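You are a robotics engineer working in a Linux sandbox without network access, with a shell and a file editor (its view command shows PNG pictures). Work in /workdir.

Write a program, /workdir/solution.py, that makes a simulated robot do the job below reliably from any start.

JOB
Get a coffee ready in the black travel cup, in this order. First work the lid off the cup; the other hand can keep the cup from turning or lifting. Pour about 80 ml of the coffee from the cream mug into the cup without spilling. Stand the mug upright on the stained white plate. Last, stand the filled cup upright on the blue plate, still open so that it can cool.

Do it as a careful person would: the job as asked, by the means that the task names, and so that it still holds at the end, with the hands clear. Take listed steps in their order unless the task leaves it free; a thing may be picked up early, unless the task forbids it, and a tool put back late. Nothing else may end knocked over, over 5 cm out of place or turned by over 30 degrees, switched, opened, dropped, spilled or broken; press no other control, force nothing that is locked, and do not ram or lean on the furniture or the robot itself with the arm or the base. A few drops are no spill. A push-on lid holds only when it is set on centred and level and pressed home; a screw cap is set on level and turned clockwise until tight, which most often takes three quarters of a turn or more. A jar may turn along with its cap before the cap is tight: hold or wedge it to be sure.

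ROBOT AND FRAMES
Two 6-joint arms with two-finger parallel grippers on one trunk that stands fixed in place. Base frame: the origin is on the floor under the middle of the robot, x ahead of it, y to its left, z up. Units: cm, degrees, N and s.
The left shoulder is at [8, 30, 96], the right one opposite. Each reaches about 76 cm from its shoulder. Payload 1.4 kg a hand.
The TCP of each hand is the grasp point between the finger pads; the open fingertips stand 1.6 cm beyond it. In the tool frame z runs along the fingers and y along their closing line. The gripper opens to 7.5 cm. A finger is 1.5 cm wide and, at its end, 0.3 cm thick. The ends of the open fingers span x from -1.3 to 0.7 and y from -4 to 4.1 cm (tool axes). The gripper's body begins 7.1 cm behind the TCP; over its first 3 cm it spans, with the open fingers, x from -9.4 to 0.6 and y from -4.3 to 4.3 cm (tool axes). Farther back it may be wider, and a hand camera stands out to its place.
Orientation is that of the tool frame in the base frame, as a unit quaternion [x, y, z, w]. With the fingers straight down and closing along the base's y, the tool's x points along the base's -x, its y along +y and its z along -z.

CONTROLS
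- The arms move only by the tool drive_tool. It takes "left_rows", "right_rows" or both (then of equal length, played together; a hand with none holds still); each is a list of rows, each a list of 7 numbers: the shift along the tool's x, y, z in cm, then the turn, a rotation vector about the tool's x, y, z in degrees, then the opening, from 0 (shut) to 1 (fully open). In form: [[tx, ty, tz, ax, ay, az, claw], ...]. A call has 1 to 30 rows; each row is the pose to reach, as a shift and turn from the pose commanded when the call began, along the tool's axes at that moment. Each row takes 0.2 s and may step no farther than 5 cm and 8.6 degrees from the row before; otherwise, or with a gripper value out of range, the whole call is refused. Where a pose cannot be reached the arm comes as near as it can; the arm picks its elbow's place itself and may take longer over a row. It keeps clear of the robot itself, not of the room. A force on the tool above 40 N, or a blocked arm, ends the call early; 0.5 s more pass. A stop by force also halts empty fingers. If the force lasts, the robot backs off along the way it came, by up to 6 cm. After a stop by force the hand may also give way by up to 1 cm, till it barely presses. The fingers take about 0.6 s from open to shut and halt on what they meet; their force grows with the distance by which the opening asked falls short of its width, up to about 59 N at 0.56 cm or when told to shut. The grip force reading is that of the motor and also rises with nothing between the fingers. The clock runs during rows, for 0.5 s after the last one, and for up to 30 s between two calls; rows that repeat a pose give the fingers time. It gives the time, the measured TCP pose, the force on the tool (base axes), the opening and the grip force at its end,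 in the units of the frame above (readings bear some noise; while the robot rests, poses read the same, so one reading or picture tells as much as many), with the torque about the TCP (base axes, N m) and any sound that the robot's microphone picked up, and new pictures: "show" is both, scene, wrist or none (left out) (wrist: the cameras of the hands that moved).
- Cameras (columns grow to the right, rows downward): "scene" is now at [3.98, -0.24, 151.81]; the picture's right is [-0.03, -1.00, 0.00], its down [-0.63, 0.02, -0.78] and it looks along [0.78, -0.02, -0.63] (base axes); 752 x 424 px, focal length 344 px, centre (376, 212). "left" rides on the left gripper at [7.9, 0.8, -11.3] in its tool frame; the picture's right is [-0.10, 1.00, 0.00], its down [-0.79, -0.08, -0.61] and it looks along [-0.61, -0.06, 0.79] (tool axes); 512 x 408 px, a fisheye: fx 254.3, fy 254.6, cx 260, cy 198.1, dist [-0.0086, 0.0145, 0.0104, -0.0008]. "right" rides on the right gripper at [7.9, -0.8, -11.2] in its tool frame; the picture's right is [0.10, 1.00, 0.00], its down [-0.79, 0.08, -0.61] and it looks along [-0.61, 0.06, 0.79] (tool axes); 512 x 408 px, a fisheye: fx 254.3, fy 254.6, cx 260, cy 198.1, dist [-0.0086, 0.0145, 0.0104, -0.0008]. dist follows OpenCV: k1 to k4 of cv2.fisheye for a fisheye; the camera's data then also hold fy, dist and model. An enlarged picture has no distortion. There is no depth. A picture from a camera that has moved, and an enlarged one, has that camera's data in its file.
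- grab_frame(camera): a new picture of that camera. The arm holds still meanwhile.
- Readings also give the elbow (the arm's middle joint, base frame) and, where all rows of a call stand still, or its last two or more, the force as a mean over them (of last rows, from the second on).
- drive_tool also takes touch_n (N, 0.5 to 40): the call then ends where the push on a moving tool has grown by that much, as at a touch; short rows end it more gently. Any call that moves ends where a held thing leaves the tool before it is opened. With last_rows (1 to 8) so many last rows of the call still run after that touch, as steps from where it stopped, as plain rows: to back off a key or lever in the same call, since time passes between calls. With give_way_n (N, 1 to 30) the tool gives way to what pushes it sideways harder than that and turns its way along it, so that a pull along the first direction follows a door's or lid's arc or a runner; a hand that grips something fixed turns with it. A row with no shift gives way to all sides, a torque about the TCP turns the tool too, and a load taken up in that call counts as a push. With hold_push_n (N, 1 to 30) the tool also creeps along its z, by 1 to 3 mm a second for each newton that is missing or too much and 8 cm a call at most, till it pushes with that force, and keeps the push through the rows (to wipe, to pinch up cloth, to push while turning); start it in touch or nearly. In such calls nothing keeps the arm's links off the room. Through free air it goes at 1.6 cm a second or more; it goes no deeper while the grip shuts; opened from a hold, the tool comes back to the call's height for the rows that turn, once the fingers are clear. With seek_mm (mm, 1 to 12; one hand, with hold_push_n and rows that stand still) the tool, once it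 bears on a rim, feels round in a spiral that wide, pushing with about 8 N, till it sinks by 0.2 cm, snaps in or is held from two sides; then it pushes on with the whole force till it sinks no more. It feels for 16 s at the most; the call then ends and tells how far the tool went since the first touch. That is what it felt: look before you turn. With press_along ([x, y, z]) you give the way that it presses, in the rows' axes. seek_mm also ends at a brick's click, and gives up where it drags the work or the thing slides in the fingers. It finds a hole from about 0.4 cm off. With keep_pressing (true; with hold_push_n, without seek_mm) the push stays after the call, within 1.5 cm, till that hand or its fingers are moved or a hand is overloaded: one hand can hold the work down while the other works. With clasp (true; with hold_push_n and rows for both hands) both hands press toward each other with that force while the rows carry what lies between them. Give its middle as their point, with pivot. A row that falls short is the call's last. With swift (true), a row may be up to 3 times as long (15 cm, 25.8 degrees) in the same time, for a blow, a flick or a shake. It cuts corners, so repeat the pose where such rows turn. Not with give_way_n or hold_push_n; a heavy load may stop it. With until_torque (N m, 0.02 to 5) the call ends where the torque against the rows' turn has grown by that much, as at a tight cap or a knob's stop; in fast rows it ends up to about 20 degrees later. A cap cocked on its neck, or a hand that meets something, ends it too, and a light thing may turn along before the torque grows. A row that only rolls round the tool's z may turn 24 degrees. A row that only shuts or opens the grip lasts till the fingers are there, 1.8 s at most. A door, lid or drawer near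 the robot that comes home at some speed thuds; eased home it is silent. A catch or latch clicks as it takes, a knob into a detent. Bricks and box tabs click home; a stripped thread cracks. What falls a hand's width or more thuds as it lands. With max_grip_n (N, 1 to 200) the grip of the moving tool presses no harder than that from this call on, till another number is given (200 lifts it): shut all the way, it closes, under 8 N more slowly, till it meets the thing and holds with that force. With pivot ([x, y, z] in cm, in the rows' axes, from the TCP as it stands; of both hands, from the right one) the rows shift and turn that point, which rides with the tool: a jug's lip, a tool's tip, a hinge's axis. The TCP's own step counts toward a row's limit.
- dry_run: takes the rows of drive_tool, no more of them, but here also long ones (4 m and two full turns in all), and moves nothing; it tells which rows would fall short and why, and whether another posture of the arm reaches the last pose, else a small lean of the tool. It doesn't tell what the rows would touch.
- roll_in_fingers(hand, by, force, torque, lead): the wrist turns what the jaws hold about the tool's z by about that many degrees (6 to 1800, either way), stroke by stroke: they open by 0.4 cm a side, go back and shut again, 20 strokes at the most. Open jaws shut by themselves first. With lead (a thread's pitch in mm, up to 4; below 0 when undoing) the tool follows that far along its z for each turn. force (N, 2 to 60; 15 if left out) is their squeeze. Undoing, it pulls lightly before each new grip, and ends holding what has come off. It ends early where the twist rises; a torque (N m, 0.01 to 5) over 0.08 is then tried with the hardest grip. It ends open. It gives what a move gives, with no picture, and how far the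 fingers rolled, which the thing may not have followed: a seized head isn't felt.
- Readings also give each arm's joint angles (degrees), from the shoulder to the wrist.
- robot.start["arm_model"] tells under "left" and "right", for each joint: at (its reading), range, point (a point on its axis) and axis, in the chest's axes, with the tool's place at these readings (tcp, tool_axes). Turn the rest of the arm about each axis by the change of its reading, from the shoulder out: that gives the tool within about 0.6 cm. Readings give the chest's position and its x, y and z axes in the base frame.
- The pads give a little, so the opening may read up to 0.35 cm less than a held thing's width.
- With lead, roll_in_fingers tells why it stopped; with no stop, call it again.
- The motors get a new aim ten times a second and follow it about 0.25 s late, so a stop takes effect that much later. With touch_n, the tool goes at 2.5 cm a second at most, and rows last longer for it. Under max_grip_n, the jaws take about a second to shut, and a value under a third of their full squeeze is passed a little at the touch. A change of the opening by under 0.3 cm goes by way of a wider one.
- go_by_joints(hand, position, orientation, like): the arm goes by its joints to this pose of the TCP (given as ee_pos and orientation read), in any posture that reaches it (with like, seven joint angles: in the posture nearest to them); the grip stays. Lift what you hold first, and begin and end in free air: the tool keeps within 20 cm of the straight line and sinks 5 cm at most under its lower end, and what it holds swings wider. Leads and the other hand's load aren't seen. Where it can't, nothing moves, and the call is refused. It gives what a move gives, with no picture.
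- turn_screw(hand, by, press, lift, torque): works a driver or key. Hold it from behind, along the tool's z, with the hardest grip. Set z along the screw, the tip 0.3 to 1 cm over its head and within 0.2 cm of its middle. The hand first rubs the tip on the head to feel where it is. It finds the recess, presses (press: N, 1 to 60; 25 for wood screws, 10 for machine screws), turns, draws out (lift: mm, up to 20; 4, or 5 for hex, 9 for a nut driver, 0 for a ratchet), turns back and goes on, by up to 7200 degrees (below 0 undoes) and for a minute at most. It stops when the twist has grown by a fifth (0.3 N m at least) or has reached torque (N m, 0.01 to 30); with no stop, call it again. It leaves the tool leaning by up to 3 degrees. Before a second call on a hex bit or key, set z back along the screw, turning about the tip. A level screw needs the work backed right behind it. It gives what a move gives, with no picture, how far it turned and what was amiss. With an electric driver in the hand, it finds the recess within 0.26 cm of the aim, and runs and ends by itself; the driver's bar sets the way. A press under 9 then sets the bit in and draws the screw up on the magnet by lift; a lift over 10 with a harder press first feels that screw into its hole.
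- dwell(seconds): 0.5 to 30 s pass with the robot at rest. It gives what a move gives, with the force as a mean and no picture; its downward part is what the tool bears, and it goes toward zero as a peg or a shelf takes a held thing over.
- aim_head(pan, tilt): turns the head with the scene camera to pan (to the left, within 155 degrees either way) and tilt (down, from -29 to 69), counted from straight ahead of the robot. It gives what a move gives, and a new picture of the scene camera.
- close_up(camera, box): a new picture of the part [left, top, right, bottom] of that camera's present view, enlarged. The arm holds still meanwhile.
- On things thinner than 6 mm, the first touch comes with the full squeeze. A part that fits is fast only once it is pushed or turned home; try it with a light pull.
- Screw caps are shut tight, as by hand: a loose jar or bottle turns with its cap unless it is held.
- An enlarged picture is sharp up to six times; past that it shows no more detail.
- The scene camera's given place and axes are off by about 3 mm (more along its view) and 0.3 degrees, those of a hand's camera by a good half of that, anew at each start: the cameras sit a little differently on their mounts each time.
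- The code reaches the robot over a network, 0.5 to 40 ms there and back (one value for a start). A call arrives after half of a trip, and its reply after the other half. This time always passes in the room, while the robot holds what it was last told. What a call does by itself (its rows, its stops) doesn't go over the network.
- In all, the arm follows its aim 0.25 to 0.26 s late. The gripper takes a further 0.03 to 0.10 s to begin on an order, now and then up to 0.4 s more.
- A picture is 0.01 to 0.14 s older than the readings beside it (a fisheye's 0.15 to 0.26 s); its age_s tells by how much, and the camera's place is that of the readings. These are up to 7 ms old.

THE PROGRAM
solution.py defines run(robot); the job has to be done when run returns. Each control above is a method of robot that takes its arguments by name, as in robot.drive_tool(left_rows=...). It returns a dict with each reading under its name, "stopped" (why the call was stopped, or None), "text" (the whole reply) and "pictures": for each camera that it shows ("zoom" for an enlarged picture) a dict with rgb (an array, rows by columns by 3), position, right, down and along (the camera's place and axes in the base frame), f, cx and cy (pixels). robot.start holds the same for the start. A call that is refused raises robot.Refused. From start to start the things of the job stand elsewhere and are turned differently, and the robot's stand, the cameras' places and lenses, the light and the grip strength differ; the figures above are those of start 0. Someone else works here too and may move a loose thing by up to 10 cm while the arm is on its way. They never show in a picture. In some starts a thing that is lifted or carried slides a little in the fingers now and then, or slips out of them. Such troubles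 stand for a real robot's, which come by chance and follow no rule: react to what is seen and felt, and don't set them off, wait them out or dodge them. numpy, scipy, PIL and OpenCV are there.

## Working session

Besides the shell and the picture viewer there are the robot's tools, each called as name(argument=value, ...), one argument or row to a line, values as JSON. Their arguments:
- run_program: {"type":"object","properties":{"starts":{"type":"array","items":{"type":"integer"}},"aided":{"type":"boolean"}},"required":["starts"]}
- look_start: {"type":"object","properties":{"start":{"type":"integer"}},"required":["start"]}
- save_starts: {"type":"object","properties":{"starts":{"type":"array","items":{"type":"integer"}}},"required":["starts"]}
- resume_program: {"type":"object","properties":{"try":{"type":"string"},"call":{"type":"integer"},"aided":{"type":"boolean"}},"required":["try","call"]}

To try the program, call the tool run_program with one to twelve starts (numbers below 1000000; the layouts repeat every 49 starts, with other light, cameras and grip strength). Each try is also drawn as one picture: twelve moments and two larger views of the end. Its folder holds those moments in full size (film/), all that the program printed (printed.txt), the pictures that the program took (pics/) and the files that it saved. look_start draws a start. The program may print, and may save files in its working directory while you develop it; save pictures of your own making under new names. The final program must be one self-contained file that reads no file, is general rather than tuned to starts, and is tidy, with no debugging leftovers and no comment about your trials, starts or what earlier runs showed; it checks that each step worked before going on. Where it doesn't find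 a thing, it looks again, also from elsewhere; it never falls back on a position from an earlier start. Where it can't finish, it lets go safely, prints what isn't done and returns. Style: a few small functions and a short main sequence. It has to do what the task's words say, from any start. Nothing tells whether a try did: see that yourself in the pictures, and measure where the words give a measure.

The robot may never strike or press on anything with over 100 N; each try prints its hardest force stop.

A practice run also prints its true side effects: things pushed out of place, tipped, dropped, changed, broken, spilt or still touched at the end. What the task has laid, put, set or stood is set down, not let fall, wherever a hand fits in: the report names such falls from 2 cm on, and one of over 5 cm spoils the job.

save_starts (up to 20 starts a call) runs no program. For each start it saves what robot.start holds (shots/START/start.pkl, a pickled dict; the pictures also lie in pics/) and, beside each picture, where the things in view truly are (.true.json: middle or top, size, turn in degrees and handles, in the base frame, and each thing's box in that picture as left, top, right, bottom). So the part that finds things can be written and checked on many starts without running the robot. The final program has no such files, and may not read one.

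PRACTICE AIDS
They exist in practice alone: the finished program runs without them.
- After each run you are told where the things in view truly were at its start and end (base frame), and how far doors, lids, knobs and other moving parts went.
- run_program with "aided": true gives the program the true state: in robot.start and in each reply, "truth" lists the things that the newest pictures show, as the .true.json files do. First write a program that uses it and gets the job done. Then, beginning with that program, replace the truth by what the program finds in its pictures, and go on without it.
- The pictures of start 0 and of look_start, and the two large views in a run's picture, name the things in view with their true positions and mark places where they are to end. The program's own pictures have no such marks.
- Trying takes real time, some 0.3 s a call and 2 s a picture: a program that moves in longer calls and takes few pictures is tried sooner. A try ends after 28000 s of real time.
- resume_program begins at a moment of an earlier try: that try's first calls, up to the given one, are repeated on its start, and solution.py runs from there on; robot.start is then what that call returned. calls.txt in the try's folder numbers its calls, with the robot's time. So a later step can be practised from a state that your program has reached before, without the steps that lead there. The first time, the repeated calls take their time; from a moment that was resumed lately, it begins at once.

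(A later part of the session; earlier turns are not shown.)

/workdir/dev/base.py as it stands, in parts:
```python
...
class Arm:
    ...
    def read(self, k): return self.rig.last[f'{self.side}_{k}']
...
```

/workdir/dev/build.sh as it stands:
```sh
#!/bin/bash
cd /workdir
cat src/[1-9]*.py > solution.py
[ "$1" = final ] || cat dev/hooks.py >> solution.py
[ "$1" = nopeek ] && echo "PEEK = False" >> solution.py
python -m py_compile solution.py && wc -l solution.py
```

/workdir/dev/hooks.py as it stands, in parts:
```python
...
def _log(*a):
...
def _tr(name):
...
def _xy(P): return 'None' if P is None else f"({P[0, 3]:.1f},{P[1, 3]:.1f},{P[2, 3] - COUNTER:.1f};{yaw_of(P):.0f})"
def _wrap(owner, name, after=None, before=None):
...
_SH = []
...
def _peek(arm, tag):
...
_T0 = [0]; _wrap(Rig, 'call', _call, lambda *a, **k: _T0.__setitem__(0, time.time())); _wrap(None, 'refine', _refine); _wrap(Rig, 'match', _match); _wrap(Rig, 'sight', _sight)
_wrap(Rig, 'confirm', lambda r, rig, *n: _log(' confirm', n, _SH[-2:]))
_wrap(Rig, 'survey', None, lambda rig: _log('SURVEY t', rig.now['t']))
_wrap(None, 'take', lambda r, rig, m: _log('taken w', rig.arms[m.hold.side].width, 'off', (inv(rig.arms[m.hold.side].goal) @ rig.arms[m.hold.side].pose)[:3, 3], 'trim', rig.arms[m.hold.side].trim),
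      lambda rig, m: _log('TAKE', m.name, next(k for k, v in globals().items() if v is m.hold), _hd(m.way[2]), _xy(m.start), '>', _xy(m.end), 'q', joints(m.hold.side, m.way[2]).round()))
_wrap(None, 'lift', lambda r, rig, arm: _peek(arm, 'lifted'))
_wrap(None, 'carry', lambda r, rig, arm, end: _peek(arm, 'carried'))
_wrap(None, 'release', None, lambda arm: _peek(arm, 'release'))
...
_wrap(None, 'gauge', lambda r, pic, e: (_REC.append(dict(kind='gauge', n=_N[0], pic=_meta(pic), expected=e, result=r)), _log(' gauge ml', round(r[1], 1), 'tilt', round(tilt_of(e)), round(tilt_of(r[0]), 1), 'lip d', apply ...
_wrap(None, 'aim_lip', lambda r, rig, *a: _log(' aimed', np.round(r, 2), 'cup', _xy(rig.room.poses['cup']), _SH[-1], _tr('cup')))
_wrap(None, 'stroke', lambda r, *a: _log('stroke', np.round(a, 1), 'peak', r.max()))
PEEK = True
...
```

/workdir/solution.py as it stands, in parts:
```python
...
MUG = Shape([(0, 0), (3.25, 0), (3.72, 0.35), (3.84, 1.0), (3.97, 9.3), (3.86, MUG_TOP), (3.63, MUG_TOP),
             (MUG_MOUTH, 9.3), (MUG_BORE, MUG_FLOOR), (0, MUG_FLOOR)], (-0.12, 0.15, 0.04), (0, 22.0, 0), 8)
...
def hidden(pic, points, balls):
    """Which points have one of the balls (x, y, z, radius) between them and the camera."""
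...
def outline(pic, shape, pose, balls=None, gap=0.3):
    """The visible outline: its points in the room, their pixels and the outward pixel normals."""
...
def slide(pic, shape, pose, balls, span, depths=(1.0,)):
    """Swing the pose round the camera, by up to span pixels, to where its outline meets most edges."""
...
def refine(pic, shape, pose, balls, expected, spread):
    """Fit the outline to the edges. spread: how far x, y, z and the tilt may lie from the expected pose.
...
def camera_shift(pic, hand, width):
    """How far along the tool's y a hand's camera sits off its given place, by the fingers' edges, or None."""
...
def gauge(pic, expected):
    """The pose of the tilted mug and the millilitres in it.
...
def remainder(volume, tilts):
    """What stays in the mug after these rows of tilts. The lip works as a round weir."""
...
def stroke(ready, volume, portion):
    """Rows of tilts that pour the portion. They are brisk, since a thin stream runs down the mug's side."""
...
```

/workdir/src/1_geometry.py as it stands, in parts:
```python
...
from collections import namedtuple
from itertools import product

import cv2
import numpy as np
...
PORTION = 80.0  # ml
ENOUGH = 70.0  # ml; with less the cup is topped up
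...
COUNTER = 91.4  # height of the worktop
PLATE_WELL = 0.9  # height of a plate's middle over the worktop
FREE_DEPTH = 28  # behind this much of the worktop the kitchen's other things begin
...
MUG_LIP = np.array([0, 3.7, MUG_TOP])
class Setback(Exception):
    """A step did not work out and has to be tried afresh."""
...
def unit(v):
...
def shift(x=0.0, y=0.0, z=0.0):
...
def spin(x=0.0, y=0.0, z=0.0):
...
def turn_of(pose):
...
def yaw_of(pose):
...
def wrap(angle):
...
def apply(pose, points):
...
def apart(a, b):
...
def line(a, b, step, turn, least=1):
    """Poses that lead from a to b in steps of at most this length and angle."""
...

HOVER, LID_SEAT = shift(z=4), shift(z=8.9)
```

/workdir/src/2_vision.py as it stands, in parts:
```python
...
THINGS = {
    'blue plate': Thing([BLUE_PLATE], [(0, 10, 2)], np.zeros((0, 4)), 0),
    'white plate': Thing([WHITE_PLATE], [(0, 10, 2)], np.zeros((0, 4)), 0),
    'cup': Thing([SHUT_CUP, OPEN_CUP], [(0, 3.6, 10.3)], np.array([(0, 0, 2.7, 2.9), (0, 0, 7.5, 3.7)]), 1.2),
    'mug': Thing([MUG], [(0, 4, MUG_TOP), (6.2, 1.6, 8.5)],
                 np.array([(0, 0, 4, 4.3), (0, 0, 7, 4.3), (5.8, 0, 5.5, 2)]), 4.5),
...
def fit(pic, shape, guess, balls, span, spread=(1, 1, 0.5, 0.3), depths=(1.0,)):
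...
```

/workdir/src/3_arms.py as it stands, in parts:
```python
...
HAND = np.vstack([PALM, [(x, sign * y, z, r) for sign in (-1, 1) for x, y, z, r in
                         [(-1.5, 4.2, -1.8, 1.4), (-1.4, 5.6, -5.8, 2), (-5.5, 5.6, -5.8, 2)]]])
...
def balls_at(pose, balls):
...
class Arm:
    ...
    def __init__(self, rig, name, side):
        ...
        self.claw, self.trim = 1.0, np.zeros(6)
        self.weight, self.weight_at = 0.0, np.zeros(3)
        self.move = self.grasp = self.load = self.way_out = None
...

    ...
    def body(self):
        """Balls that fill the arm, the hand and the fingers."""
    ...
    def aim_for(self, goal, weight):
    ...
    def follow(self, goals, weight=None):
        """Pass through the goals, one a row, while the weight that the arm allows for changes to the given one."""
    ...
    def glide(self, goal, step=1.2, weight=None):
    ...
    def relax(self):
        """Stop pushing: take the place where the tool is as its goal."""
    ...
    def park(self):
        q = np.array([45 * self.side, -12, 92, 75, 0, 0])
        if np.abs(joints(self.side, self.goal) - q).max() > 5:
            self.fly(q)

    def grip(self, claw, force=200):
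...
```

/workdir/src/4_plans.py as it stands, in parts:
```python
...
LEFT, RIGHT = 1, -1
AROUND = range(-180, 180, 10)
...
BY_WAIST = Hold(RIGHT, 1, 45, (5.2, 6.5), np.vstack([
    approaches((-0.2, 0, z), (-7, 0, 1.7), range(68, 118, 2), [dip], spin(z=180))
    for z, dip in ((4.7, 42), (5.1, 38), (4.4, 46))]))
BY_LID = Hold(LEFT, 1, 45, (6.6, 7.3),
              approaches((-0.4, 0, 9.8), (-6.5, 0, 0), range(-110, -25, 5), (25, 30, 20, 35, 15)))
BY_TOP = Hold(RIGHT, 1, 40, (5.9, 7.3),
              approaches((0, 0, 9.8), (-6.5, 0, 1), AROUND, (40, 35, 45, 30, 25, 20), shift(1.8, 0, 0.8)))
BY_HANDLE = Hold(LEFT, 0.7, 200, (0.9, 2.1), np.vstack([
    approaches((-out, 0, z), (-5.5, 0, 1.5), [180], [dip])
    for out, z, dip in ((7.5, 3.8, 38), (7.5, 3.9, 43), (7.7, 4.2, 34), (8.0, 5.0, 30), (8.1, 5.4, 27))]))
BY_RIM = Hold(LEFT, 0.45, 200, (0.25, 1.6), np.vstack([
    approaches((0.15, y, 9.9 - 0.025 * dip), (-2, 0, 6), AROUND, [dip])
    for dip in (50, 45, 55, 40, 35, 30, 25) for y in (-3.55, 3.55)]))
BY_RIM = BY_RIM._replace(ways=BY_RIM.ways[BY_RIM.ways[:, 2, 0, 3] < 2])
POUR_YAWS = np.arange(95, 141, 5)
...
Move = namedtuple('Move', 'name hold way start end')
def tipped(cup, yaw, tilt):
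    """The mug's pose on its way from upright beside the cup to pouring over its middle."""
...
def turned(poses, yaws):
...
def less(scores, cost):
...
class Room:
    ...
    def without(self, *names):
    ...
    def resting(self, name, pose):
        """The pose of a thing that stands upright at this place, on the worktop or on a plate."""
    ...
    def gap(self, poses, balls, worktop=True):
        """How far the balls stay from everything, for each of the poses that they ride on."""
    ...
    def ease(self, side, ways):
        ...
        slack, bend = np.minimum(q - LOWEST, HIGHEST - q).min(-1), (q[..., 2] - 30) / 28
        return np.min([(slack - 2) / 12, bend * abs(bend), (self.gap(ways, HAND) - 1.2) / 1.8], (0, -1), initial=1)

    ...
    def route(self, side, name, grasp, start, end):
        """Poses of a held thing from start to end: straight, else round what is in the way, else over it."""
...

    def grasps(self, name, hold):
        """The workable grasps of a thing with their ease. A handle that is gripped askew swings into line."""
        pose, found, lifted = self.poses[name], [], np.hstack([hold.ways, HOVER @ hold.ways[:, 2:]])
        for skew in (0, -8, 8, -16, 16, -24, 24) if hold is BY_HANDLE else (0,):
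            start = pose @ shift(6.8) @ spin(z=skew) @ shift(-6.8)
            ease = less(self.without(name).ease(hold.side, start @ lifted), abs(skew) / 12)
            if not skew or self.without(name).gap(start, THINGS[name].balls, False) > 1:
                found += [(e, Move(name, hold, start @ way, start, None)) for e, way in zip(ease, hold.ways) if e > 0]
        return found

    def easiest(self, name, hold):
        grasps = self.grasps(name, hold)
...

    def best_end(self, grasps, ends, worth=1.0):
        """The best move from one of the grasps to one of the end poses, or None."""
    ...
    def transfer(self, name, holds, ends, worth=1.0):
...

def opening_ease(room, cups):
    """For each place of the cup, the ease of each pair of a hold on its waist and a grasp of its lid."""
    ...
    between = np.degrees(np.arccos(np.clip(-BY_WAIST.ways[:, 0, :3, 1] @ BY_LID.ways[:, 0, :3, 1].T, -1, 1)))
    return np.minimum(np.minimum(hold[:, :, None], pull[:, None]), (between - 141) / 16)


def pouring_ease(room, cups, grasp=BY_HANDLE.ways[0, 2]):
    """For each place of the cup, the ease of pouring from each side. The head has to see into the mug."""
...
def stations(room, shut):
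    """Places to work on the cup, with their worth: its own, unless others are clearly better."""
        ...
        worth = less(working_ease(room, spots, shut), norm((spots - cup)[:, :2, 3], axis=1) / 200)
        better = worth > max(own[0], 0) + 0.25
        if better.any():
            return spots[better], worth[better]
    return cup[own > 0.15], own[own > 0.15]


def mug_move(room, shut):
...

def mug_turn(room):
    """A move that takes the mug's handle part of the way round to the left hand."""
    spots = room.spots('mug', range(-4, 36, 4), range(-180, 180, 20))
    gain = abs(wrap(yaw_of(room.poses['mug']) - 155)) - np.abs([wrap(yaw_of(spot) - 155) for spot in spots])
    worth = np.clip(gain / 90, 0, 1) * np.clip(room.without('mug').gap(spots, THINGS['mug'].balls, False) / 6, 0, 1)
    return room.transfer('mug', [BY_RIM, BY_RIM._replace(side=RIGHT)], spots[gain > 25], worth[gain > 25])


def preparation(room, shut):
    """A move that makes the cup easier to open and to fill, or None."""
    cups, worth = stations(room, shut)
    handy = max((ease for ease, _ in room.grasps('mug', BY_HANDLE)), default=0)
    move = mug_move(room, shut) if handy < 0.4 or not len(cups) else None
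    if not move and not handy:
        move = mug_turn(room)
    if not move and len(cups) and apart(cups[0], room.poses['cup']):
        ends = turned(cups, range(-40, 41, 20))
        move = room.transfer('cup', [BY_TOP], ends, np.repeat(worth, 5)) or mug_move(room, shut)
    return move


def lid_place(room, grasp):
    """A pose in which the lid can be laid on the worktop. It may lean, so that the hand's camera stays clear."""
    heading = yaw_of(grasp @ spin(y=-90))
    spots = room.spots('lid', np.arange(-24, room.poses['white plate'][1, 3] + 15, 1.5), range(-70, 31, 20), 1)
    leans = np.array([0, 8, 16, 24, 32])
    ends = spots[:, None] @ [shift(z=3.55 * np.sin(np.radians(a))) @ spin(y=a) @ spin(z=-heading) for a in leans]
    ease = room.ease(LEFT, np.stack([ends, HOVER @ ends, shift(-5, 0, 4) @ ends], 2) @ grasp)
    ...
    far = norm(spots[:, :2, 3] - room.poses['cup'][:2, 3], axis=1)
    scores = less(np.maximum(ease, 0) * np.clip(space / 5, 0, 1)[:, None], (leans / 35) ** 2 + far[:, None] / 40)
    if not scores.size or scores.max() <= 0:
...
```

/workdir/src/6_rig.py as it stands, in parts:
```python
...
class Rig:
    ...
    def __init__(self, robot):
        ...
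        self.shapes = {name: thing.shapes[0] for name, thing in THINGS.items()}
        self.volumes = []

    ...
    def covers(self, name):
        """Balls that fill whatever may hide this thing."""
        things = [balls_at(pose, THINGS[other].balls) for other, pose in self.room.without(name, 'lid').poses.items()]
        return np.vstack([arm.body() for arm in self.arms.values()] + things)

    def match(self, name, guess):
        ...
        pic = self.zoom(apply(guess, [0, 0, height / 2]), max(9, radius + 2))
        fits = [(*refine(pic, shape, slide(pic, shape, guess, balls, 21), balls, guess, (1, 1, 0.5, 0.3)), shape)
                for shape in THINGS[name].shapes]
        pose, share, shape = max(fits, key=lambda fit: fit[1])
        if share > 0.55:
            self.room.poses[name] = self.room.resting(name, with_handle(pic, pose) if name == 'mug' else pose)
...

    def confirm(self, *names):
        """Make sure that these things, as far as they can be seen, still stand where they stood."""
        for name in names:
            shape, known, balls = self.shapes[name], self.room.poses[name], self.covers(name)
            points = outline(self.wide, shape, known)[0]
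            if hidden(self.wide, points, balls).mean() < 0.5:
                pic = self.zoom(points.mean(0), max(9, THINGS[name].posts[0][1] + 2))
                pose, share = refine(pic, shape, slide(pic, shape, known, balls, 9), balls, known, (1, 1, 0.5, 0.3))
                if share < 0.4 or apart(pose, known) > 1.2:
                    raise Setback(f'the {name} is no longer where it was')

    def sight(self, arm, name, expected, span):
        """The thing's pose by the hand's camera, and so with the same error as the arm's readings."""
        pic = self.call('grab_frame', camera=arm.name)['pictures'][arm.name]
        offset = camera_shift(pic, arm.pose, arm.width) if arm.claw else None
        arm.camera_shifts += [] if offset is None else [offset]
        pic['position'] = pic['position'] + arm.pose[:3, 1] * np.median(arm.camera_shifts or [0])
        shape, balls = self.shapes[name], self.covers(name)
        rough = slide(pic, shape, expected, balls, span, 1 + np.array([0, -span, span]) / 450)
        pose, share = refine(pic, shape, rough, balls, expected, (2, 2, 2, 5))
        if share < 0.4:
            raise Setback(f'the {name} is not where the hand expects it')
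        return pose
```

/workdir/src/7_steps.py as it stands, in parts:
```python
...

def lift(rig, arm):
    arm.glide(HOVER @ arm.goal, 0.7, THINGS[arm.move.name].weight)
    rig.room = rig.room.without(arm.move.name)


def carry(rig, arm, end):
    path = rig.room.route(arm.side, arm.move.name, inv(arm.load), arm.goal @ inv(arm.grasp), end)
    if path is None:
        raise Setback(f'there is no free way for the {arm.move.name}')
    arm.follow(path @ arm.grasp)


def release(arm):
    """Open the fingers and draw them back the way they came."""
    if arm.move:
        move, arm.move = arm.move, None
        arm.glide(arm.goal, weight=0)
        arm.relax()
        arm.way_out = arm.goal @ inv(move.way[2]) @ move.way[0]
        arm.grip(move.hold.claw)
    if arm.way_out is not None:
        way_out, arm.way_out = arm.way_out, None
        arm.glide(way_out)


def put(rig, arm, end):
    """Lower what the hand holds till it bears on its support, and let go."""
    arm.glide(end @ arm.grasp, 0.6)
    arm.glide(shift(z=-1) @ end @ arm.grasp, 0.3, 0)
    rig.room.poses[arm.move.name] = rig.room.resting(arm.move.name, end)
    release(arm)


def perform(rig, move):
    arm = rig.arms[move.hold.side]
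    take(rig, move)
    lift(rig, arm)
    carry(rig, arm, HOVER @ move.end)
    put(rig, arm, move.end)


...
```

```bash
cd /workdir; python - <<'E'
p='/workdir/src/4_plans.py'; s=open(p).read()
s=s.replace("for z, dip in ((4.7, 42), (5.1, 38), (4.4, 46))]))","for z, dip in ((4.7, 42), (5.1, 38), (4.4, 46), (4.9, 46), (5.4, 42), (5.3, 46))]))")
s=s.replace("""    return np.minimum(np.minimum(hold[:, :, None], pull[:, None]), (between - 141) / 16)""",
"""    knuckles = BY_WAIST.ways[:, 2, 2] @ [0, 0, -5.5, 1]
    fingers = (between - 141) / 16 - np.maximum(knuckles - 8.4, 0)[:, None]
    return np.minimum(np.minimum(hold[:, :, None], pull[:, None]), fingers)""")
s=s.replace("""        return np.min([(slack - 2) / 12, bend * abs(bend), (self.gap(ways, HAND) - 1.2) / 1.8], (0, -1), initial=1)""",
"""        space = np.interp(self.gap(ways, HAND), (-1, 0.6, 1.4, 3), (-1, 0, 0.15, 1))
        return np.min([(slack - 2) / 12, bend * abs(bend), space], (0, -1))""")
a=s.index("    def grasps"); b=s.index("    def easiest")
s=s[:a]+'''    def grasps(self, name, hold):
        """The workable grasps of a thing with their ease. A handle that is gripped askew swings into line."""
        found = []
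        for skew in range(-32, 33, 8) if hold.ways is BY_HANDLE.ways else [0]:
            start = self.poses[name] @ shift(6.8) @ spin(z=skew) @ shift(-6.8)
            ease = less(self.without(name).ease(hold.side, start @ hold.ways), (skew / 10) ** 2)
            if not skew or self.without(name).gap(start, THINGS[name].balls, False) > 1:
                found += [(e, Move(name, hold, start @ way, start, None)) for e, way in zip(ease, hold.ways) if e > 0]
        return found

'''+s[b:]
s=s.replace("""        better = worth > max(own[0], 0) + 0.25
        if better.any():
            return spots[better], worth[better]
    return cup[own > 0.15], own[own > 0.15]""","""        better = worth > max(1.6 * own[0], 0)
        if better.any():
            return spots[better], worth[better]
    return cup[own > 0], own[own > 0]""")
a=s.index("def mug_turn"); b=s.index("def lid_place")
s=s[:a]+'''def mug_turn(room):
    """A move of either hand that brings the mug's handle part of the way toward the left hand."""
    def awkward(mug):
        return abs(wrap(yaw_of(mug) - 155)) + 12 * max(apart(mug, shift(8, 30)) - 56, 0)

    spots = room.spots('mug', range(-4, 36, 4), range(-180, 180, 20))
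    gain = awkward(room.poses['mug']) - np.array([awkward(spot) for spot in spots])
    worth = np.clip(gain / 150, 0, 1) * np.clip(room.without('mug').gap(spots, THINGS['mug'].balls, False) / 6, 0, 1)
    holds = [hold._replace(side=side) for hold in (BY_HANDLE, BY_RIM) for side in (LEFT, RIGHT)]
    return room.transfer('mug', holds, spots[gain > 25], worth[gain > 25])


def preparation(room, shut):
    """A move that makes the cup easier to open and to fill, or None."""
    cups, worth = stations(room, shut)
    handy = max((ease for ease, _ in room.grasps('mug', BY_HANDLE)), default=0)
    hindered = worth.max(initial=0) < 0.4 * stations(room.without('mug'), shut)[1].max(initial=0)
    move = mug_move(room, shut) if handy < 0.4 or hindered else None
    if not move and handy < 0.1:
        move = mug_turn(room)
    if not move and len(cups) and apart(cups[0], room.poses['cup']):
        ends = turned(cups, range(-40, 41, 20))
        move = room.transfer('cup', [BY_TOP], ends, np.repeat(worth, 5)) or mug_move(room, shut)
    return move


'''+s[b:]
open(p,'w').write(s)
E
python dev/p3.py /tmp/fails.txt > /tmp/r3.txt &
python dev/p2.py | cut -c1-170; wait; cat /tmp/r3.txt
```

```text
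0 mugL(57,5,62)>(62,8,140)h-78/d25 cup(61,-12,0)>(57,-10,0)h-10/d40 open0.7 h84/d38 h-70/d20 lid(57,50,150)t16 handle1.0 h-37/d38 pour0.8@115 h-40/d38 h-10/d30 3.5
1 mugL(53,7,81)>(54,11,155)h-69/d40 cup(62,-15,0)>(50,-10,0)h-10/d40 open1.0 h88/d46 h-70/d25 lid(46,2,170)t16 handle1.0 h-23/d38 pour1.0@95 h-20/d38 h-30/d40 5.1
2 mugL(37,20,36)>(38,20,125)h-64/d50 cup(60,-2,0)>(47,-2,0)h10/d35 open1.0 h98/d46 h-90/d25 lid(37,-9,170)t16 handle1.0 h-55/d38 pour1.0@105 h-30/d38 h-20/d40 4.1
3 mugL(50,9,-129)>(54,14,-175)h11/d45 cup(64,-13,0)>(50,-6,0)h10/d40 open0.9 h94/d46 h-70/d25 lid(42,3,150)t16 handle1.0 h13/d38 pour1.0@100 h10/d38 h-30/d40 5.3
4 mugL(49,8,-5)>(42,17,110)h-85/d40 cup(56,-8,0)>(44,-2,0)h-20/d40 open1.0 h102/d46 h-55/d30 lid(42,-16,150)t8 handle1.0 h-53/d38 pour1.0@105 h-50/d38 h-20/d40 4.0
5 mugL(57,13,-148)>(52,11,155)h12/d45 open1.0 h100/d46 h-60/d25 lid(42,-16,130)t16 handle1.0 h-38/d43 pour1.0@105 h-40/d43 h-20/d40 1.0
6 cup(63,6,0)>(42,2,0)h30/d25 mugL(47,14,-136)>(48,17,170)h4/d50 open0.8 h102/d46 h-70/d30 lid(42,53,150)t16 handle1.0 h-11/d38 pour1.0@110 h-10/d38 h-10/d40 2.8
7 mug(73,1,-176)>(64,8,-175)h4/d27 open1.0 h82/d46 h-75/d20 lid(52,-3,150)t16 handle1.0 h5/d38 pour0.9@105 h-0/d38 h-10/d25 1.6
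8 cup(61,3,0)>(42,-4,0)h40/d30 open0.8 h104/d46 h-50/d30 lid(42,47,150)t16 handle1.0 h-15/d38 pour1.0@100 h-20/d38 h-20/d40 2.0
9 mugL(41,9,72)>(52,14,155)h-78/d50 cup(60,1,0)>(44,2,0)h20/d35 open1.0 h104/d46 h-70/d25 lid(42,-9,-170)t0 handle1.0 h-25/d38 pour1.0@110 h-30/d38 h-20/d40 3.9
10 mugL(58,5,-94)>(52,8,-175)h16/d30 open0.9 h96/d46 h-60/d25 lid(42,-21,150)t8 handle1.0 h7/d38 pour1.0@95 h10/d38 h-30/d40 1.3
11 mugL(42,12,-70)>(46,14,-175)h30/d35 cup(61,8,0)>(42,-2,0)h50/d25 open0.8 h100/d46 h-55/d25 lid(42,-16,130)t16 handle1.0 h7/d38 pour1.0@105 h10/d38 h-20/d40 3.4
12 mugL(67,12,65)>(52,20,140)h-45/d25 open0.5 h96/d46 h-65/d25 lid(52,54,150)t16 handle1.0 h-43/d38 pour1.0@110 h-40/d38 h0/d40 1.4
13 mugL(51,14,-138)>(48,23,-175)h-8/d50 cup(48,-1,0)>(42,6,0)h0/d40 open1.0 h108/d46 h-70/d25 lid(42,-8,-170)t8 handle1.0 h7/d38 pour1.0@115 h10/d38 h-10/d40 1.8
14 cup(60,-9,0)>(57,-10,0)h0/d40 open0.6 h82/d46 h-70/d20 lid(59,3,150)t16 handle0.6 h-21/d34 pour0.9@110 h-20/d34 h-10/d35 1.2
15 mugL(41,6,-36)>(38,0,-160)h24/d35 cup(59,0,0)>(51,-3,20)h50/d35 open0.8 h94/d46 h-90/d25 lid(37,-15,170)t16 handle0.7 h19/d43 pour1.0@105 h20/d43 h-20/d40 3.1
16 cup(53,-15,0)>(42,-10,0)h-30/d40 open0.9 h92/d46 h-65/d30 lid(42,14,130)t16 handle1.0 h-6/d38 pour1.0@95 h-10/d38 h-30/d40 2.1
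17 mugL(43,13,67)>(52,14,155)h-83/d35 cup(56,4,0)>(44,2,0)h60/d35 open1.0 h104/d46 h-65/d25 lid(42,-11,-170)t8 handle1.0 h-20/d38 pour1.0@110 h-20/d38 h-20/d40 2.1
18 mugL(54,11,20)>(52,17,125)h-80/d30 cup(54,-2,0)>(52,-8,0)h-10/d40 open0.9 h90/d46 h-70/d25 lid(52,3,130)t24 handle1.0 h-61/d43 pour1.0@100 h-40/d38 h0/d20 3.3
19 mugL(48,3,-111)>(52,14,155)h29/d30 cup(60,-3,0)>(44,2,0)h20/d40 open1.0 h104/d46 h-65/d25 lid(42,-11,-170)t8 handle1.0 h-21/d38 pour1.0@110 h-20/d38 h-10/d40 2.3
bad 0 of 0
46.8 c(53,-5,0) m(73,7,-152) w(59,30,0) b(64,-31,0) FAIL the mug is out of reach
     all 1 ('(53,-5,0)', np.float64(0.74))     nomug 1 ('(53,-5,0)', np.float64(0.74))     noblue 1 ('(53,-5,0)', np.float64(0.74)) cupgrasp 1.0
46.8 c(65,1,0) m(73,14,119) w(57,39,0) b(55,-24,0) cup(65,1,0)>(52,0,0)h30/d25 FAIL the mug is out of reach
     all 38 ('(52,0,0)', np.float64(0.46))     nomug 38 ('(52,0,0)', np.float64(0.46))     noblue 70 ('(52,-8,0)', np.float64(0.91)) cupgrasp 0.92
46.8 c(61,-4,0) m(73,8,118) w(61,29,0) b(69,-33,0) cup(61,-4,0)>(52,-8,0)h10/d35 FAIL the mug is out of reach
     all 70 ('(52,-8,0)', np.float64(0.93))     nomug 70 ('(52,-8,0)', np.float64(0.93))     noblue 70 ('(52,-8,0)', np.float64(0.93)) cupgrasp 1.0
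```

```bash
cd /workdir; python - <<'E'
p='/workdir/src/4_plans.py'; s=open(p).read()
s=s.replace("(leans / 35) ** 2 + far[:, None] / 40)","(leans / 35) ** 2 + (far[:, None] / 28) ** 2)")
s=s.replace("(40, 35, 45, 30, 25, 20), shift(1.8","(40, 35, 45, 30, 25, 20, 15), shift(1.8")
s=s.replace('''def opening_ease(''','''def on_plate(room, plate):
    """Poses in which a thing stands on this plate, with their worth: its middle is best."""
    places = [shift(-short, 0, PLATE_WELL) @ room.poses[plate] for short in (0, 1.8)]
    return turned(places, AROUND), np.repeat([1, 0.15], len(AROUND))


def opening_ease(''')
open(p,'w').write(s)

p='/workdir/src/1_geometry.py'; s=open(p).read()
s=s.replace("PLATE_WELL = 0.9","PLATE_WELL = 0.7").replace("HOVER, LID_SEAT = shift(z=4), shift(z=8.9)","HOVER, LID_SEAT, PAD = shift(z=4), shift(z=8.9), shift(-0.3, 0, 0.7)")
open(p,'w').write(s)

p='/workdir/src/3_arms.py'; s=open(p).read()
s=s.replace("self.weight, self.weight_at = 0.0, np.zeros(3)","self.weight, self.weight_at, self.droop = 0.0, np.zeros(3), 0.0")
s=s.replace("""        q = np.array([45 * self.side, -12, 92, 75, 0, 0])
""","""        q = np.array([45 * self.side, -12, 92, 75, 0, 0])
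        if self.goal[2, 3] < COUNTER:
            self.glide(shift(z=COUNTER + 10 - self.goal[2, 3]) @ self.goal, 2.5)
""")
open(p,'w').write(s)

p='/workdir/src/6_rig.py'; s=open(p).read()
s=s.replace("self.volumes = []","self.volumes, self.doubted = [], {}")
s=s.replace("""        things = [balls_at(pose, THINGS[other].balls) for other, pose in self.room.without(name, 'lid').poses.items()]
        return np.vstack([arm.body() for arm in self.arms.values()] + things)
""","""        poses = {arm.move.name: arm.goal @ inv(arm.grasp) for arm in self.arms.values() if arm.move}
        poses.update(self.room.without('lid').poses)
        things = [balls_at(pose, THINGS[other].balls) for other, pose in poses.items() if other != name]
        return np.vstack([arm.body() for arm in self.arms.values()] + things)
""")
s=s.replace("""        fits = [(*refine(pic, shape, slide(pic, shape, guess, balls, 21), balls, guess, (1, 1, 0.5, 0.3)), shape)
                for shape in THINGS[name].shapes]
        pose, share, shape = max(fits, key=lambda fit: fit[1])
""","""        shapes = [self.shapes[name]] if self.volumes else THINGS[name].shapes
        pose, share, shape = max(((*fit(pic, shape, guess, balls, 36), shape) for shape in shapes), key=itemgetter(1))
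""")
a=s.index("    def confirm"); 
s=s[:a]+'''    def confirm(self, *names):
        """Make sure that these things still stand where they stood, as far as that can be told past the arms."""
        for name in names:
            shape, known, balls = self.shapes[name], self.room.poses[name], self.covers(name)
            points = outline(self.wide, shape, known)[0]
            wrongly_doubted = name in self.doubted and apart(self.doubted[name], known) < 0.8
            if hidden(self.wide, points, balls).mean() < 0.65 and not wrongly_doubted:
                pic = self.zoom(points.mean(0), max(9, THINGS[name].posts[0][1] + 2))
                pose, share = fit(pic, shape, known, balls, 9)
                if share < 0.4 or norm(np.cross((pose - known)[:3, 3], unit(known[:3, 3] - pic['position']))) > 1:
                    self.doubted[name] = known
                    raise Setback(f'the {name} is no longer where it was')

    def hand_picture(self, arm):
        pic = self.call('grab_frame', camera=arm.name)['pictures'][arm.name]
        offset = camera_shift(pic, arm.pose, arm.width) if arm.claw else None
        arm.camera_shifts += [] if offset is None else [offset]
        pic['position'] = pic['position'] + arm.pose[:3, 1] * np.median(arm.camera_shifts or [0])
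        return pic

    def sight(self, arm, name, expected, span):
        """The thing's pose by the hand's camera, and so with the same error as the arm's readings."""
        pic, depths = self.hand_picture(arm), 1 + np.array([0, -span, span]) / 450
        pose, share = fit(pic, self.shapes[name], expected, self.covers(name), span, (2, 2, 2, 5), depths)
        if share < 0.4:
            raise Setback(f'the {name} is not where the hand expects it')
        return pose

    def droop(self, arm):
        """By how many degrees the mug has swung down between the pads that hold its handle."""
        self.call('dwell', seconds=1.5)
        pic, balls = self.hand_picture(arm), self.covers('mug')
        guesses = [arm.pose @ PAD @ spin(y=angle) @ inv(PAD) @ arm.load for angle in range(0, 33, 8)]
        pose, share = max((fit(pic, MUG, guess, balls, 9, (0.7, 0.7, 0.7, 5)) for guess in guesses), key=itemgetter(1))
        return max(0, turn_of(inv(pose) @ arm.pose @ arm.load)[1]) if share > 0.4 else arm.droop


'''
open(p,'w').write(s)

p='/workdir/src/1_geometry.py'; s=open(p).read()
s=s.replace("from itertools import product\n","from itertools import product\nfrom operator import itemgetter\n")
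open(p,'w').write(s)

p='/workdir/src/7_steps.py'; s=open(p).read()
a=s.index("def lift("); 
s=s[:a]+'''def lift(rig, arm):
    name = arm.move.name
    rig.room, arm.trim, arm.droop = rig.room.without(name), np.zeros(6), 0.0
    arm.glide(HOVER @ arm.goal, 0.7, THINGS[name].weight + rig.poured / (100 if name == 'cup' else -100))
    if arm.move.hold.ways is BY_HANDLE.ways:
        arm.droop = rig.droop(arm)


def carry(rig, arm, end):
    """Take what the hand holds to this pose, higher by as much as it droops."""
    name = arm.move.name
    path = rig.room.route(arm.side, name, inv(arm.load), arm.goal @ inv(arm.grasp), shift(z=arm.droop / 6) @ end)
    if path is None:
        raise Setback(f'there is no free way for the {name}')
    if holding(arm):
        arm.follow(path @ arm.grasp)
    if not holding(arm):
        raise Setback(f'the {name} has slipped out of the fingers')


def release(arm):
    """Open the fingers and draw them back the way they came."""
    if arm.move:
        arm.glide(arm.goal, weight=0)
        arm.relax()
        arm.way_out = arm.goal @ inv(arm.move.way[2]) @ arm.move.way[0]
        arm.grip(arm.move.hold.claw)
        arm.move = None
    if arm.way_out is not None:
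        way_out, arm.way_out = arm.way_out, None
        arm.glide(way_out)


def put(rig, arm, end):
    """Lower what the hand holds till it bears on its support, and let go."""
    arm.glide(end @ arm.grasp, 0.6)
    arm.glide(shift(z=-1) @ end @ arm.grasp, 0.3, 0)
    rig.room.poses[arm.move.name] = rig.room.resting(arm.move.name, end)
    release(arm)


def deliver(rig, arm, end):
    carry(rig, arm, HOVER @ end)
    rig.confirm(*[name for name, pose in rig.room.without('lid').poses.items() if apart(pose, end) < 17])
    put(rig, arm, end)


def perform(rig, move):
    arm = rig.arms[move.hold.side]
    take(rig, move)
    lift(rig, arm)
    deliver(rig, arm, move.end)


def let_go(rig):
    """Put back whatever is still carried, and take the hands away."""
    laden = [arm for arm in rig.arms.values() if holding(arm) and arm.move.name not in rig.room.poses]
    free = [arm for arm in rig.arms.values() if arm not in laden]
    for arm in free:
        release(arm)
    for arm in free:
        arm.park()
    for arm in laden:
        carry(rig, arm, HOVER @ arm.move.start)
        put(rig, arm, arm.move.start)


# ---------------------------------------------------------------- the job

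def prepare(rig):
    """Move the cup and the mug, if need be, to where the hands can work on them."""
    for _ in range(5):
        move = preparation(rig.room, rig.shut)
        if not move:
            return
        perform(rig, move)
        rig.survey()


def pull_apart(rig):
    """Raise the lid and push the cup down, a little at a time, till they have parted."""
    left, right = rig.arms.values()
    gap, rest, popped = (left.pose - right.pose)[2, 3], right.goal, False
    for _ in range(12):
        rows = {}
        for arm, rise in (left, 2 if popped else 0.8), (right, 0 if popped else -0.8):
            goals = line(arm.goal, shift(z=rise) @ arm.goal, 1, 1, 4)
            rows.update(arm.rows([arm.aim_for(goal, 0) for goal in goals]))
            arm.goal = goals[-1]
        popped |= 'pop' in rig.drive(**rows)['text']
        if (left.pose - right.pose)[2, 3] - gap > 2.5 and holding(left):
            right.glide(rest)
            return
    raise Setback('the lid does not come off')


def open_cup(rig):
    prepare(rig)
    left, cup = rig.arms[LEFT], rig.room.poses['cup']
    ease = opening_ease(rig.room, cup[None])[0]
    if ease.max() <= 0:
        raise Setback('the hands have no room to open the cup')
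    waist, top = np.unravel_index(ease.argmax(), ease.shape)
    place = lid_place(rig.room, inv(LID_SEAT) @ BY_LID.ways[top, 2])
    take(rig, Move('cup', BY_WAIST, cup @ BY_WAIST.ways[waist], cup, None))
    take(rig, Move('cup', BY_LID, cup @ BY_LID.ways[top], cup, None))
    pull_apart(rig)
    way_out = HOVER @ cup @ BY_LID.ways[top, ::-1] @ left.load @ left.grasp
    left.move, left.droop = left.move._replace(name='lid', start=place), 0.0
    left.load, left.grasp, rig.room = left.load @ LID_SEAT, inv(LID_SEAT) @ left.grasp, rig.room.without('lid')
    left.follow(way_out)
    let_go(rig)


def aim_lip(rig, arm, yaw, tilt, rise=0.0):
    """Tip the mug beside the cup, not so far that it runs, and see where it is and what it holds.

    Returns how far its lip was off the aim, and the millilitres.
    """
    cup = shift(z=rise) @ rig.room.poses['cup']
    target = tipped(cup, yaw, tilt)
    arm.glide(tipped(cup, yaw, tilt - 6) @ arm.grasp, 0.9)
    arm.follow(line(arm.goal, target @ arm.grasp, 0.6, 2.4) + [target @ arm.grasp] * 8)
    mug, volume = gauge(rig.zoom(apply(target, MUG_LIP), 10), target)
    arm.grasp = inv(mug) @ arm.goal
    return norm(apply(mug, MUG_LIP) - apply(target, MUG_LIP)), volume


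def fill(rig, arm, yaw):
    """Pour, measuring the coffee in the mug before and after, and top up if too little has run."""
    aim_lip(rig, arm, yaw, 38, 1.5)
    readings = [aim_lip(rig, arm, yaw, 48, 0.5)[1]]
    for ready in 52, 59, 59, 59:
        for _ in range(4):
            miss, volume = aim_lip(rig, arm, yaw, ready)
            readings.append(volume)
            if len(readings) > 2 and miss < 0.6:
                break
        rig.volumes.append(np.median(readings))
        if rig.poured >= ENOUGH:
            return
        if miss > 1.2:
            raise Setback("the mug's lip does not come to rest over the cup")
        rig.confirm('cup')
        tilts = stroke(ready, rig.volumes[-1], PORTION - rig.poured)
        readings = [remainder(rig.volumes[-1], tilts)]
        arm.follow([tipped(rig.room.poses['cup'], yaw, tilt) @ arm.grasp for tilt in tilts],
                   arm.weight - (rig.volumes[-1] - readings[0]) / 100)
        rig.volumes.append(readings[0])


def pour(rig):
    """Fill the cup and, with the same grasp if that reaches, stand the mug on its plate."""
    prepare(rig)
    arm, cup, move = rig.arms[LEFT], rig.room.poses['cup'], rig.room.easiest('mug', BY_HANDLE)
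    ease = pouring_ease(rig.room, cup[None], inv(move.start) @ move.way[2])[0]
    if ease.max() <= 0:
        raise Setback('the hand has no room to pour')
    take(rig, move)
    lift(rig, arm)
    if arm.droop > 14:
        raise Setback('the mug hangs too loosely for pouring')
    yaw, grasp = POUR_YAWS[ease.argmax()], arm.grasp
    carry(rig, arm, tipped(cup, yaw, 0))
    rig.confirm('cup')
    try:
        fill(rig, arm, yaw)
    finally:
        if holding(arm):
            arm.glide(shift(z=1) @ tipped(cup, yaw, 42) @ arm.grasp)
            arm.grasp = grasp
            arm.glide(shift(z=2) @ tipped(cup, yaw, 0) @ grasp)
            arm.droop = rig.droop(arm)
    move = rig.room.best_end([(1, move)], *on_plate(rig.room, 'white plate'))
    if move:
        deliver(rig, arm, move.end)


def served(rig, name, plate):
    return apart(rig.room.poses[name], rig.room.poses[plate]) < 3


def serve(rig, name, plate, *holds):
    move = rig.room.transfer(name, holds, *on_plate(rig.room, plate))
    if not move:
        raise Setback(f'the {name} or the {plate} is out of reach')
    perform(rig, move)


Step = namedtuple('Step', 'words done do')
JOB = [
    Step('take the lid off the cup', lambda rig: not rig.shut, open_cup),
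    Step('pour the coffee', lambda rig: rig.poured >= ENOUGH, pour),
    Step('stand the mug on the white plate', lambda rig: served(rig, 'mug', 'white plate'),
         lambda rig: serve(rig, 'mug', 'white plate', BY_HANDLE, BY_RIM)),
    Step('stand the cup on the blue plate', lambda rig: served(rig, 'cup', 'blue plate'),
         lambda rig: serve(rig, 'cup', 'blue plate', BY_TOP)),
]


def run(robot):
    """Look, do the first step that is not done, and look again."""
    rig, steps = Rig(robot), JOB
    for spare in range(14, -4, -1):
        try:
            let_go(rig)
            rig.survey()
            steps = [step for step in JOB if not step.done(rig)]
            if not steps or spare <= 0:
                break
            steps[0].do(rig)
        except Setback as setback:
            print(f'Setback: {setback}.')
    print(f'About {rig.poured:.0f} ml poured.', *[f'Not done: {step.words}.' for step in steps])
'''
open(p,'w').write(s)

p='/workdir/dev/hooks.py'; s=open(p).read()
s=s.replace("if v is m.hold)","if isinstance(v, Hold) and v.ways is m.hold.ways), m.hold.side")
s=s.replace("_wrap(Rig, 'survey'","_wrap(Rig, 'droop', lambda r, rig, arm: _log(' droop', round(r, 1), _SH[-5:], _tr('mug')))\n_wrap(Rig, 'survey'")
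s=s.replace("_wrap(None, 'aim_lip', lambda r, rig, *a: _log(' aimed', np.round(r, 2), 'cup', _xy(rig.room.poses['cup']), _SH[-1], _tr('cup')))\n","")
s=s.replace("_log(' confirm', n, _SH[-2:])","_log(' confirm', n, _SH[-len(n):], [round(hidden(rig.wide, outline(rig.wide, rig.shapes[k], rig.room.poses[k])[0], rig.covers(k)).mean(), 2).item() for k in n])")
s=s.replace("_wrap(None, 'lift', lambda r, rig, arm: _peek(arm, 'lifted'))\n","")
open(p,'w').write(s)
E
dev/build.sh; grep -n "while" solution.py
```

```text
1230 solution.py
478:        """Pass through the goals, one a row, while the weight that the arm allows for changes to the given one."""
```

```bash
cd /workdir; python - <<'E'
p='/workdir/src/7_steps.py'; s=open(p).read()
s=s.replace("""        if (left.pose - right.pose)[2, 3] - gap > 2.5 and holding(left):
""","""        if not (holding(left) and holding(right)):
            break
        if (left.pose - right.pose)[2, 3] - gap > 2.5:
""")
open(p,'w').write(s)
E
dev/build.sh
```

```text
1232 solution.py
```

run_program(
  starts=[0,5,7,10,14,16],
  aided=true,
)

```text
start 0: the program ran to its end; ended at 447 s after 284 calls; force stops 0; side effects: none; picture: runs/020_start0/film.png
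truly, at the start (base frame, cm): travel cup middle [61.1, -11.5, 96.4], turned 45.0 degrees; mug middle [57.5, 6.4, 96.1], turned 62.0 degrees; side plate middle [63.7, 34.6, 92.4], turned 0.0 degrees; side plate middle [67.6, -34.8, 92.4], turned -78.0 degrees; travel cup lid middle [61.1, -11.5, 101.0], turned 45.0 degrees; utensil drawer middle [72.6, 26.5, 75.9], slid to 0.0 (shut 0.0, open 38.0); coffee drawer middle [72.6, -38.5, 75.9], slid to 0.0 (shut 0.0, open 38.0); coffee pod middle [81.5, 35.5, 93.6], turned -90.0 degrees
truly, at the end (base frame, cm): travel cup middle [67.5, -36.0, 97.0], turned 55.0 degrees; mug middle [63.1, 36.1, 96.8], turned 142.0 degrees; side plate middle [63.7, 34.6, 92.4], turned 0.0 degrees; side plate middle [67.6, -34.8, 92.4], turned -78.0 degrees; travel cup lid middle [57.2, 49.4, 92.1], turned 122.0 degrees
truly, parts that move: utensil drawer slides from 0 (shut) to 380 (open) mm: 0 at the start, 0 to 0 on the way, 0 at the end; coffee drawer slides from 0 (shut) to 380 (open) mm: 0 at the start, 0 to 0 on the way, 0 at the end
Setback: the cup is not where the hand expects it.
Setback: the cup is no longer where it was.
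About 80 ml poured.

start 5: the program ran to its end; ended at 329 s after 219 calls; force stops 0; side effects: none; picture: runs/020_start5/film.png
truly, at the start (base frame, cm): travel cup middle [45.2, -1.3, 96.4], turned -41.0 degrees; mug middle [55.9, 12.0, 96.1], turned -148.0 degrees; side plate middle [49.2, 30.7, 92.4], turned -83.0 degrees; side plate middle [47.0, -39.5, 92.4], turned 126.0 degrees; utensil drawer middle [57.6, 26.5, 75.9], slid to 0.0 (shut 0.0, open 38.0); travel cup lid middle [45.2, -1.3, 101.0], turned -41.0 degrees; coffee drawer middle [57.6, -38.5, 75.9], slid to 0.0 (shut 0.0, open 38.0); coffee pod middle [66.5, 35.5, 93.6], turned -90.0 degrees; coffee pod middle [74.0, 35.5, 93.6], turned -50.0 degrees
truly, at the end (base frame, cm): travel cup middle [47.3, -39.4, 97.0], turned -42.0 degrees; mug middle [47.6, 31.3, 96.8], turned 160.0 degrees; side plate middle [49.2, 30.7, 92.4], turned -83.0 degrees; side plate middle [47.0, -39.5, 92.4], turned 126.0 degrees; travel cup lid middle [44.1, -16.3, 92.1], turned -6.0 degrees
truly, parts that move: utensil drawer slides from 0 (shut) to 380 (open) mm: 0 at the start, 0 to 0 on the way, 0 at the end; coffee drawer slides from 0 (shut) to 380 (open) mm: 0 at the start, 0 to 0 on the way, 0 at the end
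Setback: the mug hangs too loosely for pouring.
About 79 ml poured.

start 7: the program ran to its end; ended at 302 s after 196 calls; force stops 0; side effects: none; picture: runs/020_start7/film.png
truly, at the start (base frame, cm): travel cup middle [50.5, -16.4, 96.4], turned -21.0 degrees; mug middle [70.9, 1.5, 96.1], turned -168.0 degrees; side plate middle [56.2, 28.8, 92.4], turned -75.0 degrees; side plate middle [69.6, -27.6, 92.4], turned -174.0 degrees; travel cup lid middle [50.5, -16.4, 101.0], turned -21.0 degrees; coffee drawer middle [67.6, -43.5, 75.9], slid to 0.0 (shut 0.0, open 38.0); utensil drawer middle [67.6, 21.5, 75.9], slid to 0.0 (shut 0.0, open 38.0)
truly, at the end (base frame, cm): travel cup middle [70.8, -27.1, 97.0], turned -22.0 degrees; mug middle [54.6, 29.3, 96.8], turned 179.0 degrees; side plate middle [56.2, 28.8, 92.4], turned -75.0 degrees; side plate middle [69.6, -27.6, 92.4], turned -174.0 degrees
truly, parts that move: coffee drawer slides from 0 (shut) to 380 (open) mm: 0 at the start, 0 to 0 on the way, 0 at the end; utensil drawer slides from 0 (shut) to 380 (open) mm: 0 at the start, 0 to 0 on the way, 0 at the end
About 74 ml poured.

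start 10: the program ran to its end; ended at 707 s after 412 calls; force stops 0; side effects: spilled 6 ml or g; travel cup is still touched; something was spilt; picture: runs/020_start10/film.png
truly, at the start (base frame, cm): travel cup middle [46.3, -7.9, 96.4], turned 108.0 degrees; mug middle [58.4, 3.4, 96.1], turned -94.0 degrees; side plate middle [48.2, 24.9, 92.4], turned -134.0 degrees; side plate middle [52.1, -38.8, 92.4], turned 98.0 degrees; travel cup lid middle [46.3, -7.9, 101.0], turned 108.0 degrees; utensil drawer middle [57.6, 21.5, 75.9], slid to 0.0 (shut 0.0, open 38.0); coffee drawer middle [57.6, -43.5, 75.9], slid to 0.0 (shut 0.0, open 38.0); coffee pod middle [66.5, 30.5, 93.6], turned -90.0 degrees; coffee pod middle [74.0, 30.5, 93.6], turned -50.0 degrees
truly, at the end (base frame, cm): travel cup middle [22.8, -47.6, 102.1], turned 127.0 degrees; mug middle [46.9, 24.4, 96.8], turned -179.0 degrees; side plate middle [48.2, 24.9, 92.4], turned -134.0 degrees; side plate middle [52.1, -38.8, 92.4], turned 98.0 degrees
truly, parts that move: utensil drawer slides from 0 (shut) to 380 (open) mm: 0 at the start, 0 to 0 on the way, 0 at the end; coffee drawer slides from 0 (shut) to 380 (open) mm: 0 at the start, 0 to 0 on the way, 0 at the end
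Setback: the mug has slipped out of the fingers.
Setback: stopped in row 2 (left hand): the held thing left the tool; the commanded pose is now the measured one.
Setback: the mug is no longer where it was.
Setback: the cup is not where the hand expects it.
Setback: stopped in row 4 (right hand): the held thing left the tool; the commanded pose is now the measured one.
Setback: the cup is not in sight.
Setback: the cup is not in sight.
Setback: the cup is not in sight.
Setback: the cup is not in sight.
Setback: the cup is not in sight.
Setback: the cup is not in sight.
Setback: the cup is not in sight.
Setback: the cup is not in sight.
Setback: the cup is not in sight.
Setback: the cup is not in sight.
Setback: the cup is not in sight.
About 78 ml poured. Not done: stand the cup on the blue plate.

start 14: the program ran to its end; ended at 386 s after 271 calls; force stops 0; side effects: used plate was pushed out of place; picture: runs/020_start14/film.png
truly, at the start (base frame, cm): travel cup middle [60.1, -8.9, 96.4], turned 143.0 degrees; mug middle [73.3, 7.8, 96.1], turned 159.0 degrees; side plate middle [62.0, 30.9, 92.4], turned -65.0 degrees; side plate middle [65.2, -37.1, 92.4], turned 68.0 degrees; travel cup lid middle [60.1, -8.9, 101.0], turned 143.0 degrees; utensil drawer middle [72.6, 26.5, 75.9], slid to 0.0 (shut 0.0, open 38.0); coffee drawer middle [72.6, -38.5, 75.9], slid to 0.0 (shut 0.0, open 38.0); coffee pod middle [81.5, 35.5, 93.6], turned -90.0 degrees
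truly, at the end (base frame, cm): travel cup middle [65.8, -37.1, 97.0], turned 146.0 degrees; mug middle [56.1, 45.3, 96.8], turned 161.0 degrees; side plate middle [57.5, 43.6, 92.4], turned -69.0 degrees; side plate middle [65.2, -37.1, 92.4], turned 68.0 degrees
truly, parts that move: utensil drawer slides from 0 (shut) to 380 (open) mm: 0 at the start, 0 to 0 on the way, 0 at the end; coffee drawer slides from 0 (shut) to 380 (open) mm: 0 at the start, 0 to 0 on the way, 0 at the end
Setback: the coffee in the mug cannot be made out.
Setback: the white plate is no longer where it was.
About 80 ml poured.

start 16: the program ran to its end; ended at 582 s after 410 calls; force stops 0; side effects: travel cup tipped; picture: runs/020_start16/film.png
truly, at the start (base frame, cm): travel cup middle [52.7, -15.4, 96.4], turned 31.0 degrees; mug middle [46.7, 3.4, 96.1], turned 174.0 degrees; side plate middle [46.2, 30.9, 92.4], turned 162.0 degrees; side plate middle [57.2, -34.4, 92.4], turned 11.0 degrees; travel cup lid middle [52.7, -15.4, 101.0], turned 31.0 degrees; coffee drawer middle [57.6, -43.5, 75.9], slid to 0.0 (shut 0.0, open 38.0)
truly, at the end (base frame, cm): travel cup middle [1.1, -53.5, 2.9], turned 59.0 degrees; mug middle [46.8, 2.2, 96.1], turned 173.0 degrees; side plate middle [46.2, 30.9, 92.4], turned 162.0 degrees; side plate middle [57.2, -34.4, 92.4], turned 11.0 degrees; travel cup lid middle [41.5, 12.5, 92.1], turned 39.0 degrees
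truly, parts that move: coffee drawer slides from 0 (shut) to 380 (open) mm: 0 at the start, 0 to 0 on the way, 0 at the end; utensil drawer slides from 0 (shut) to 380 (open) mm: 0 at the start, 0 to 0 on the way, 0 at the end
Setback: stopped in row 11 (left hand): the arm was blocked; the commanded pose is now the measured one.
Setback: stopped in row 2 (left hand): the arm was blocked; the commanded pose is now the measured one.
Setback: the cup is not in sight.
Setback: the cup is not in sight.
Setback: the cup is not in sight.
Setback: the cup is not in sight.
Setback: the cup is not in sight.
Setback: the cup is not in sight.
Setback: the cup is not in sight.
Setback: the cup is not in sight.
Setback: the cup is not in sight.
Setback: the cup is not in sight.
Setback: the cup is not in sight.
Setback: the cup is not in sight.
Setback: the cup is not in sight.
Setback: the cup is not in sight.
Setback: the cup is not in sight.
About 0 ml poured. Not done: pour the coffee. Not done: stand the mug on the white plate. Not done: stand the cup on the blue plate.
```

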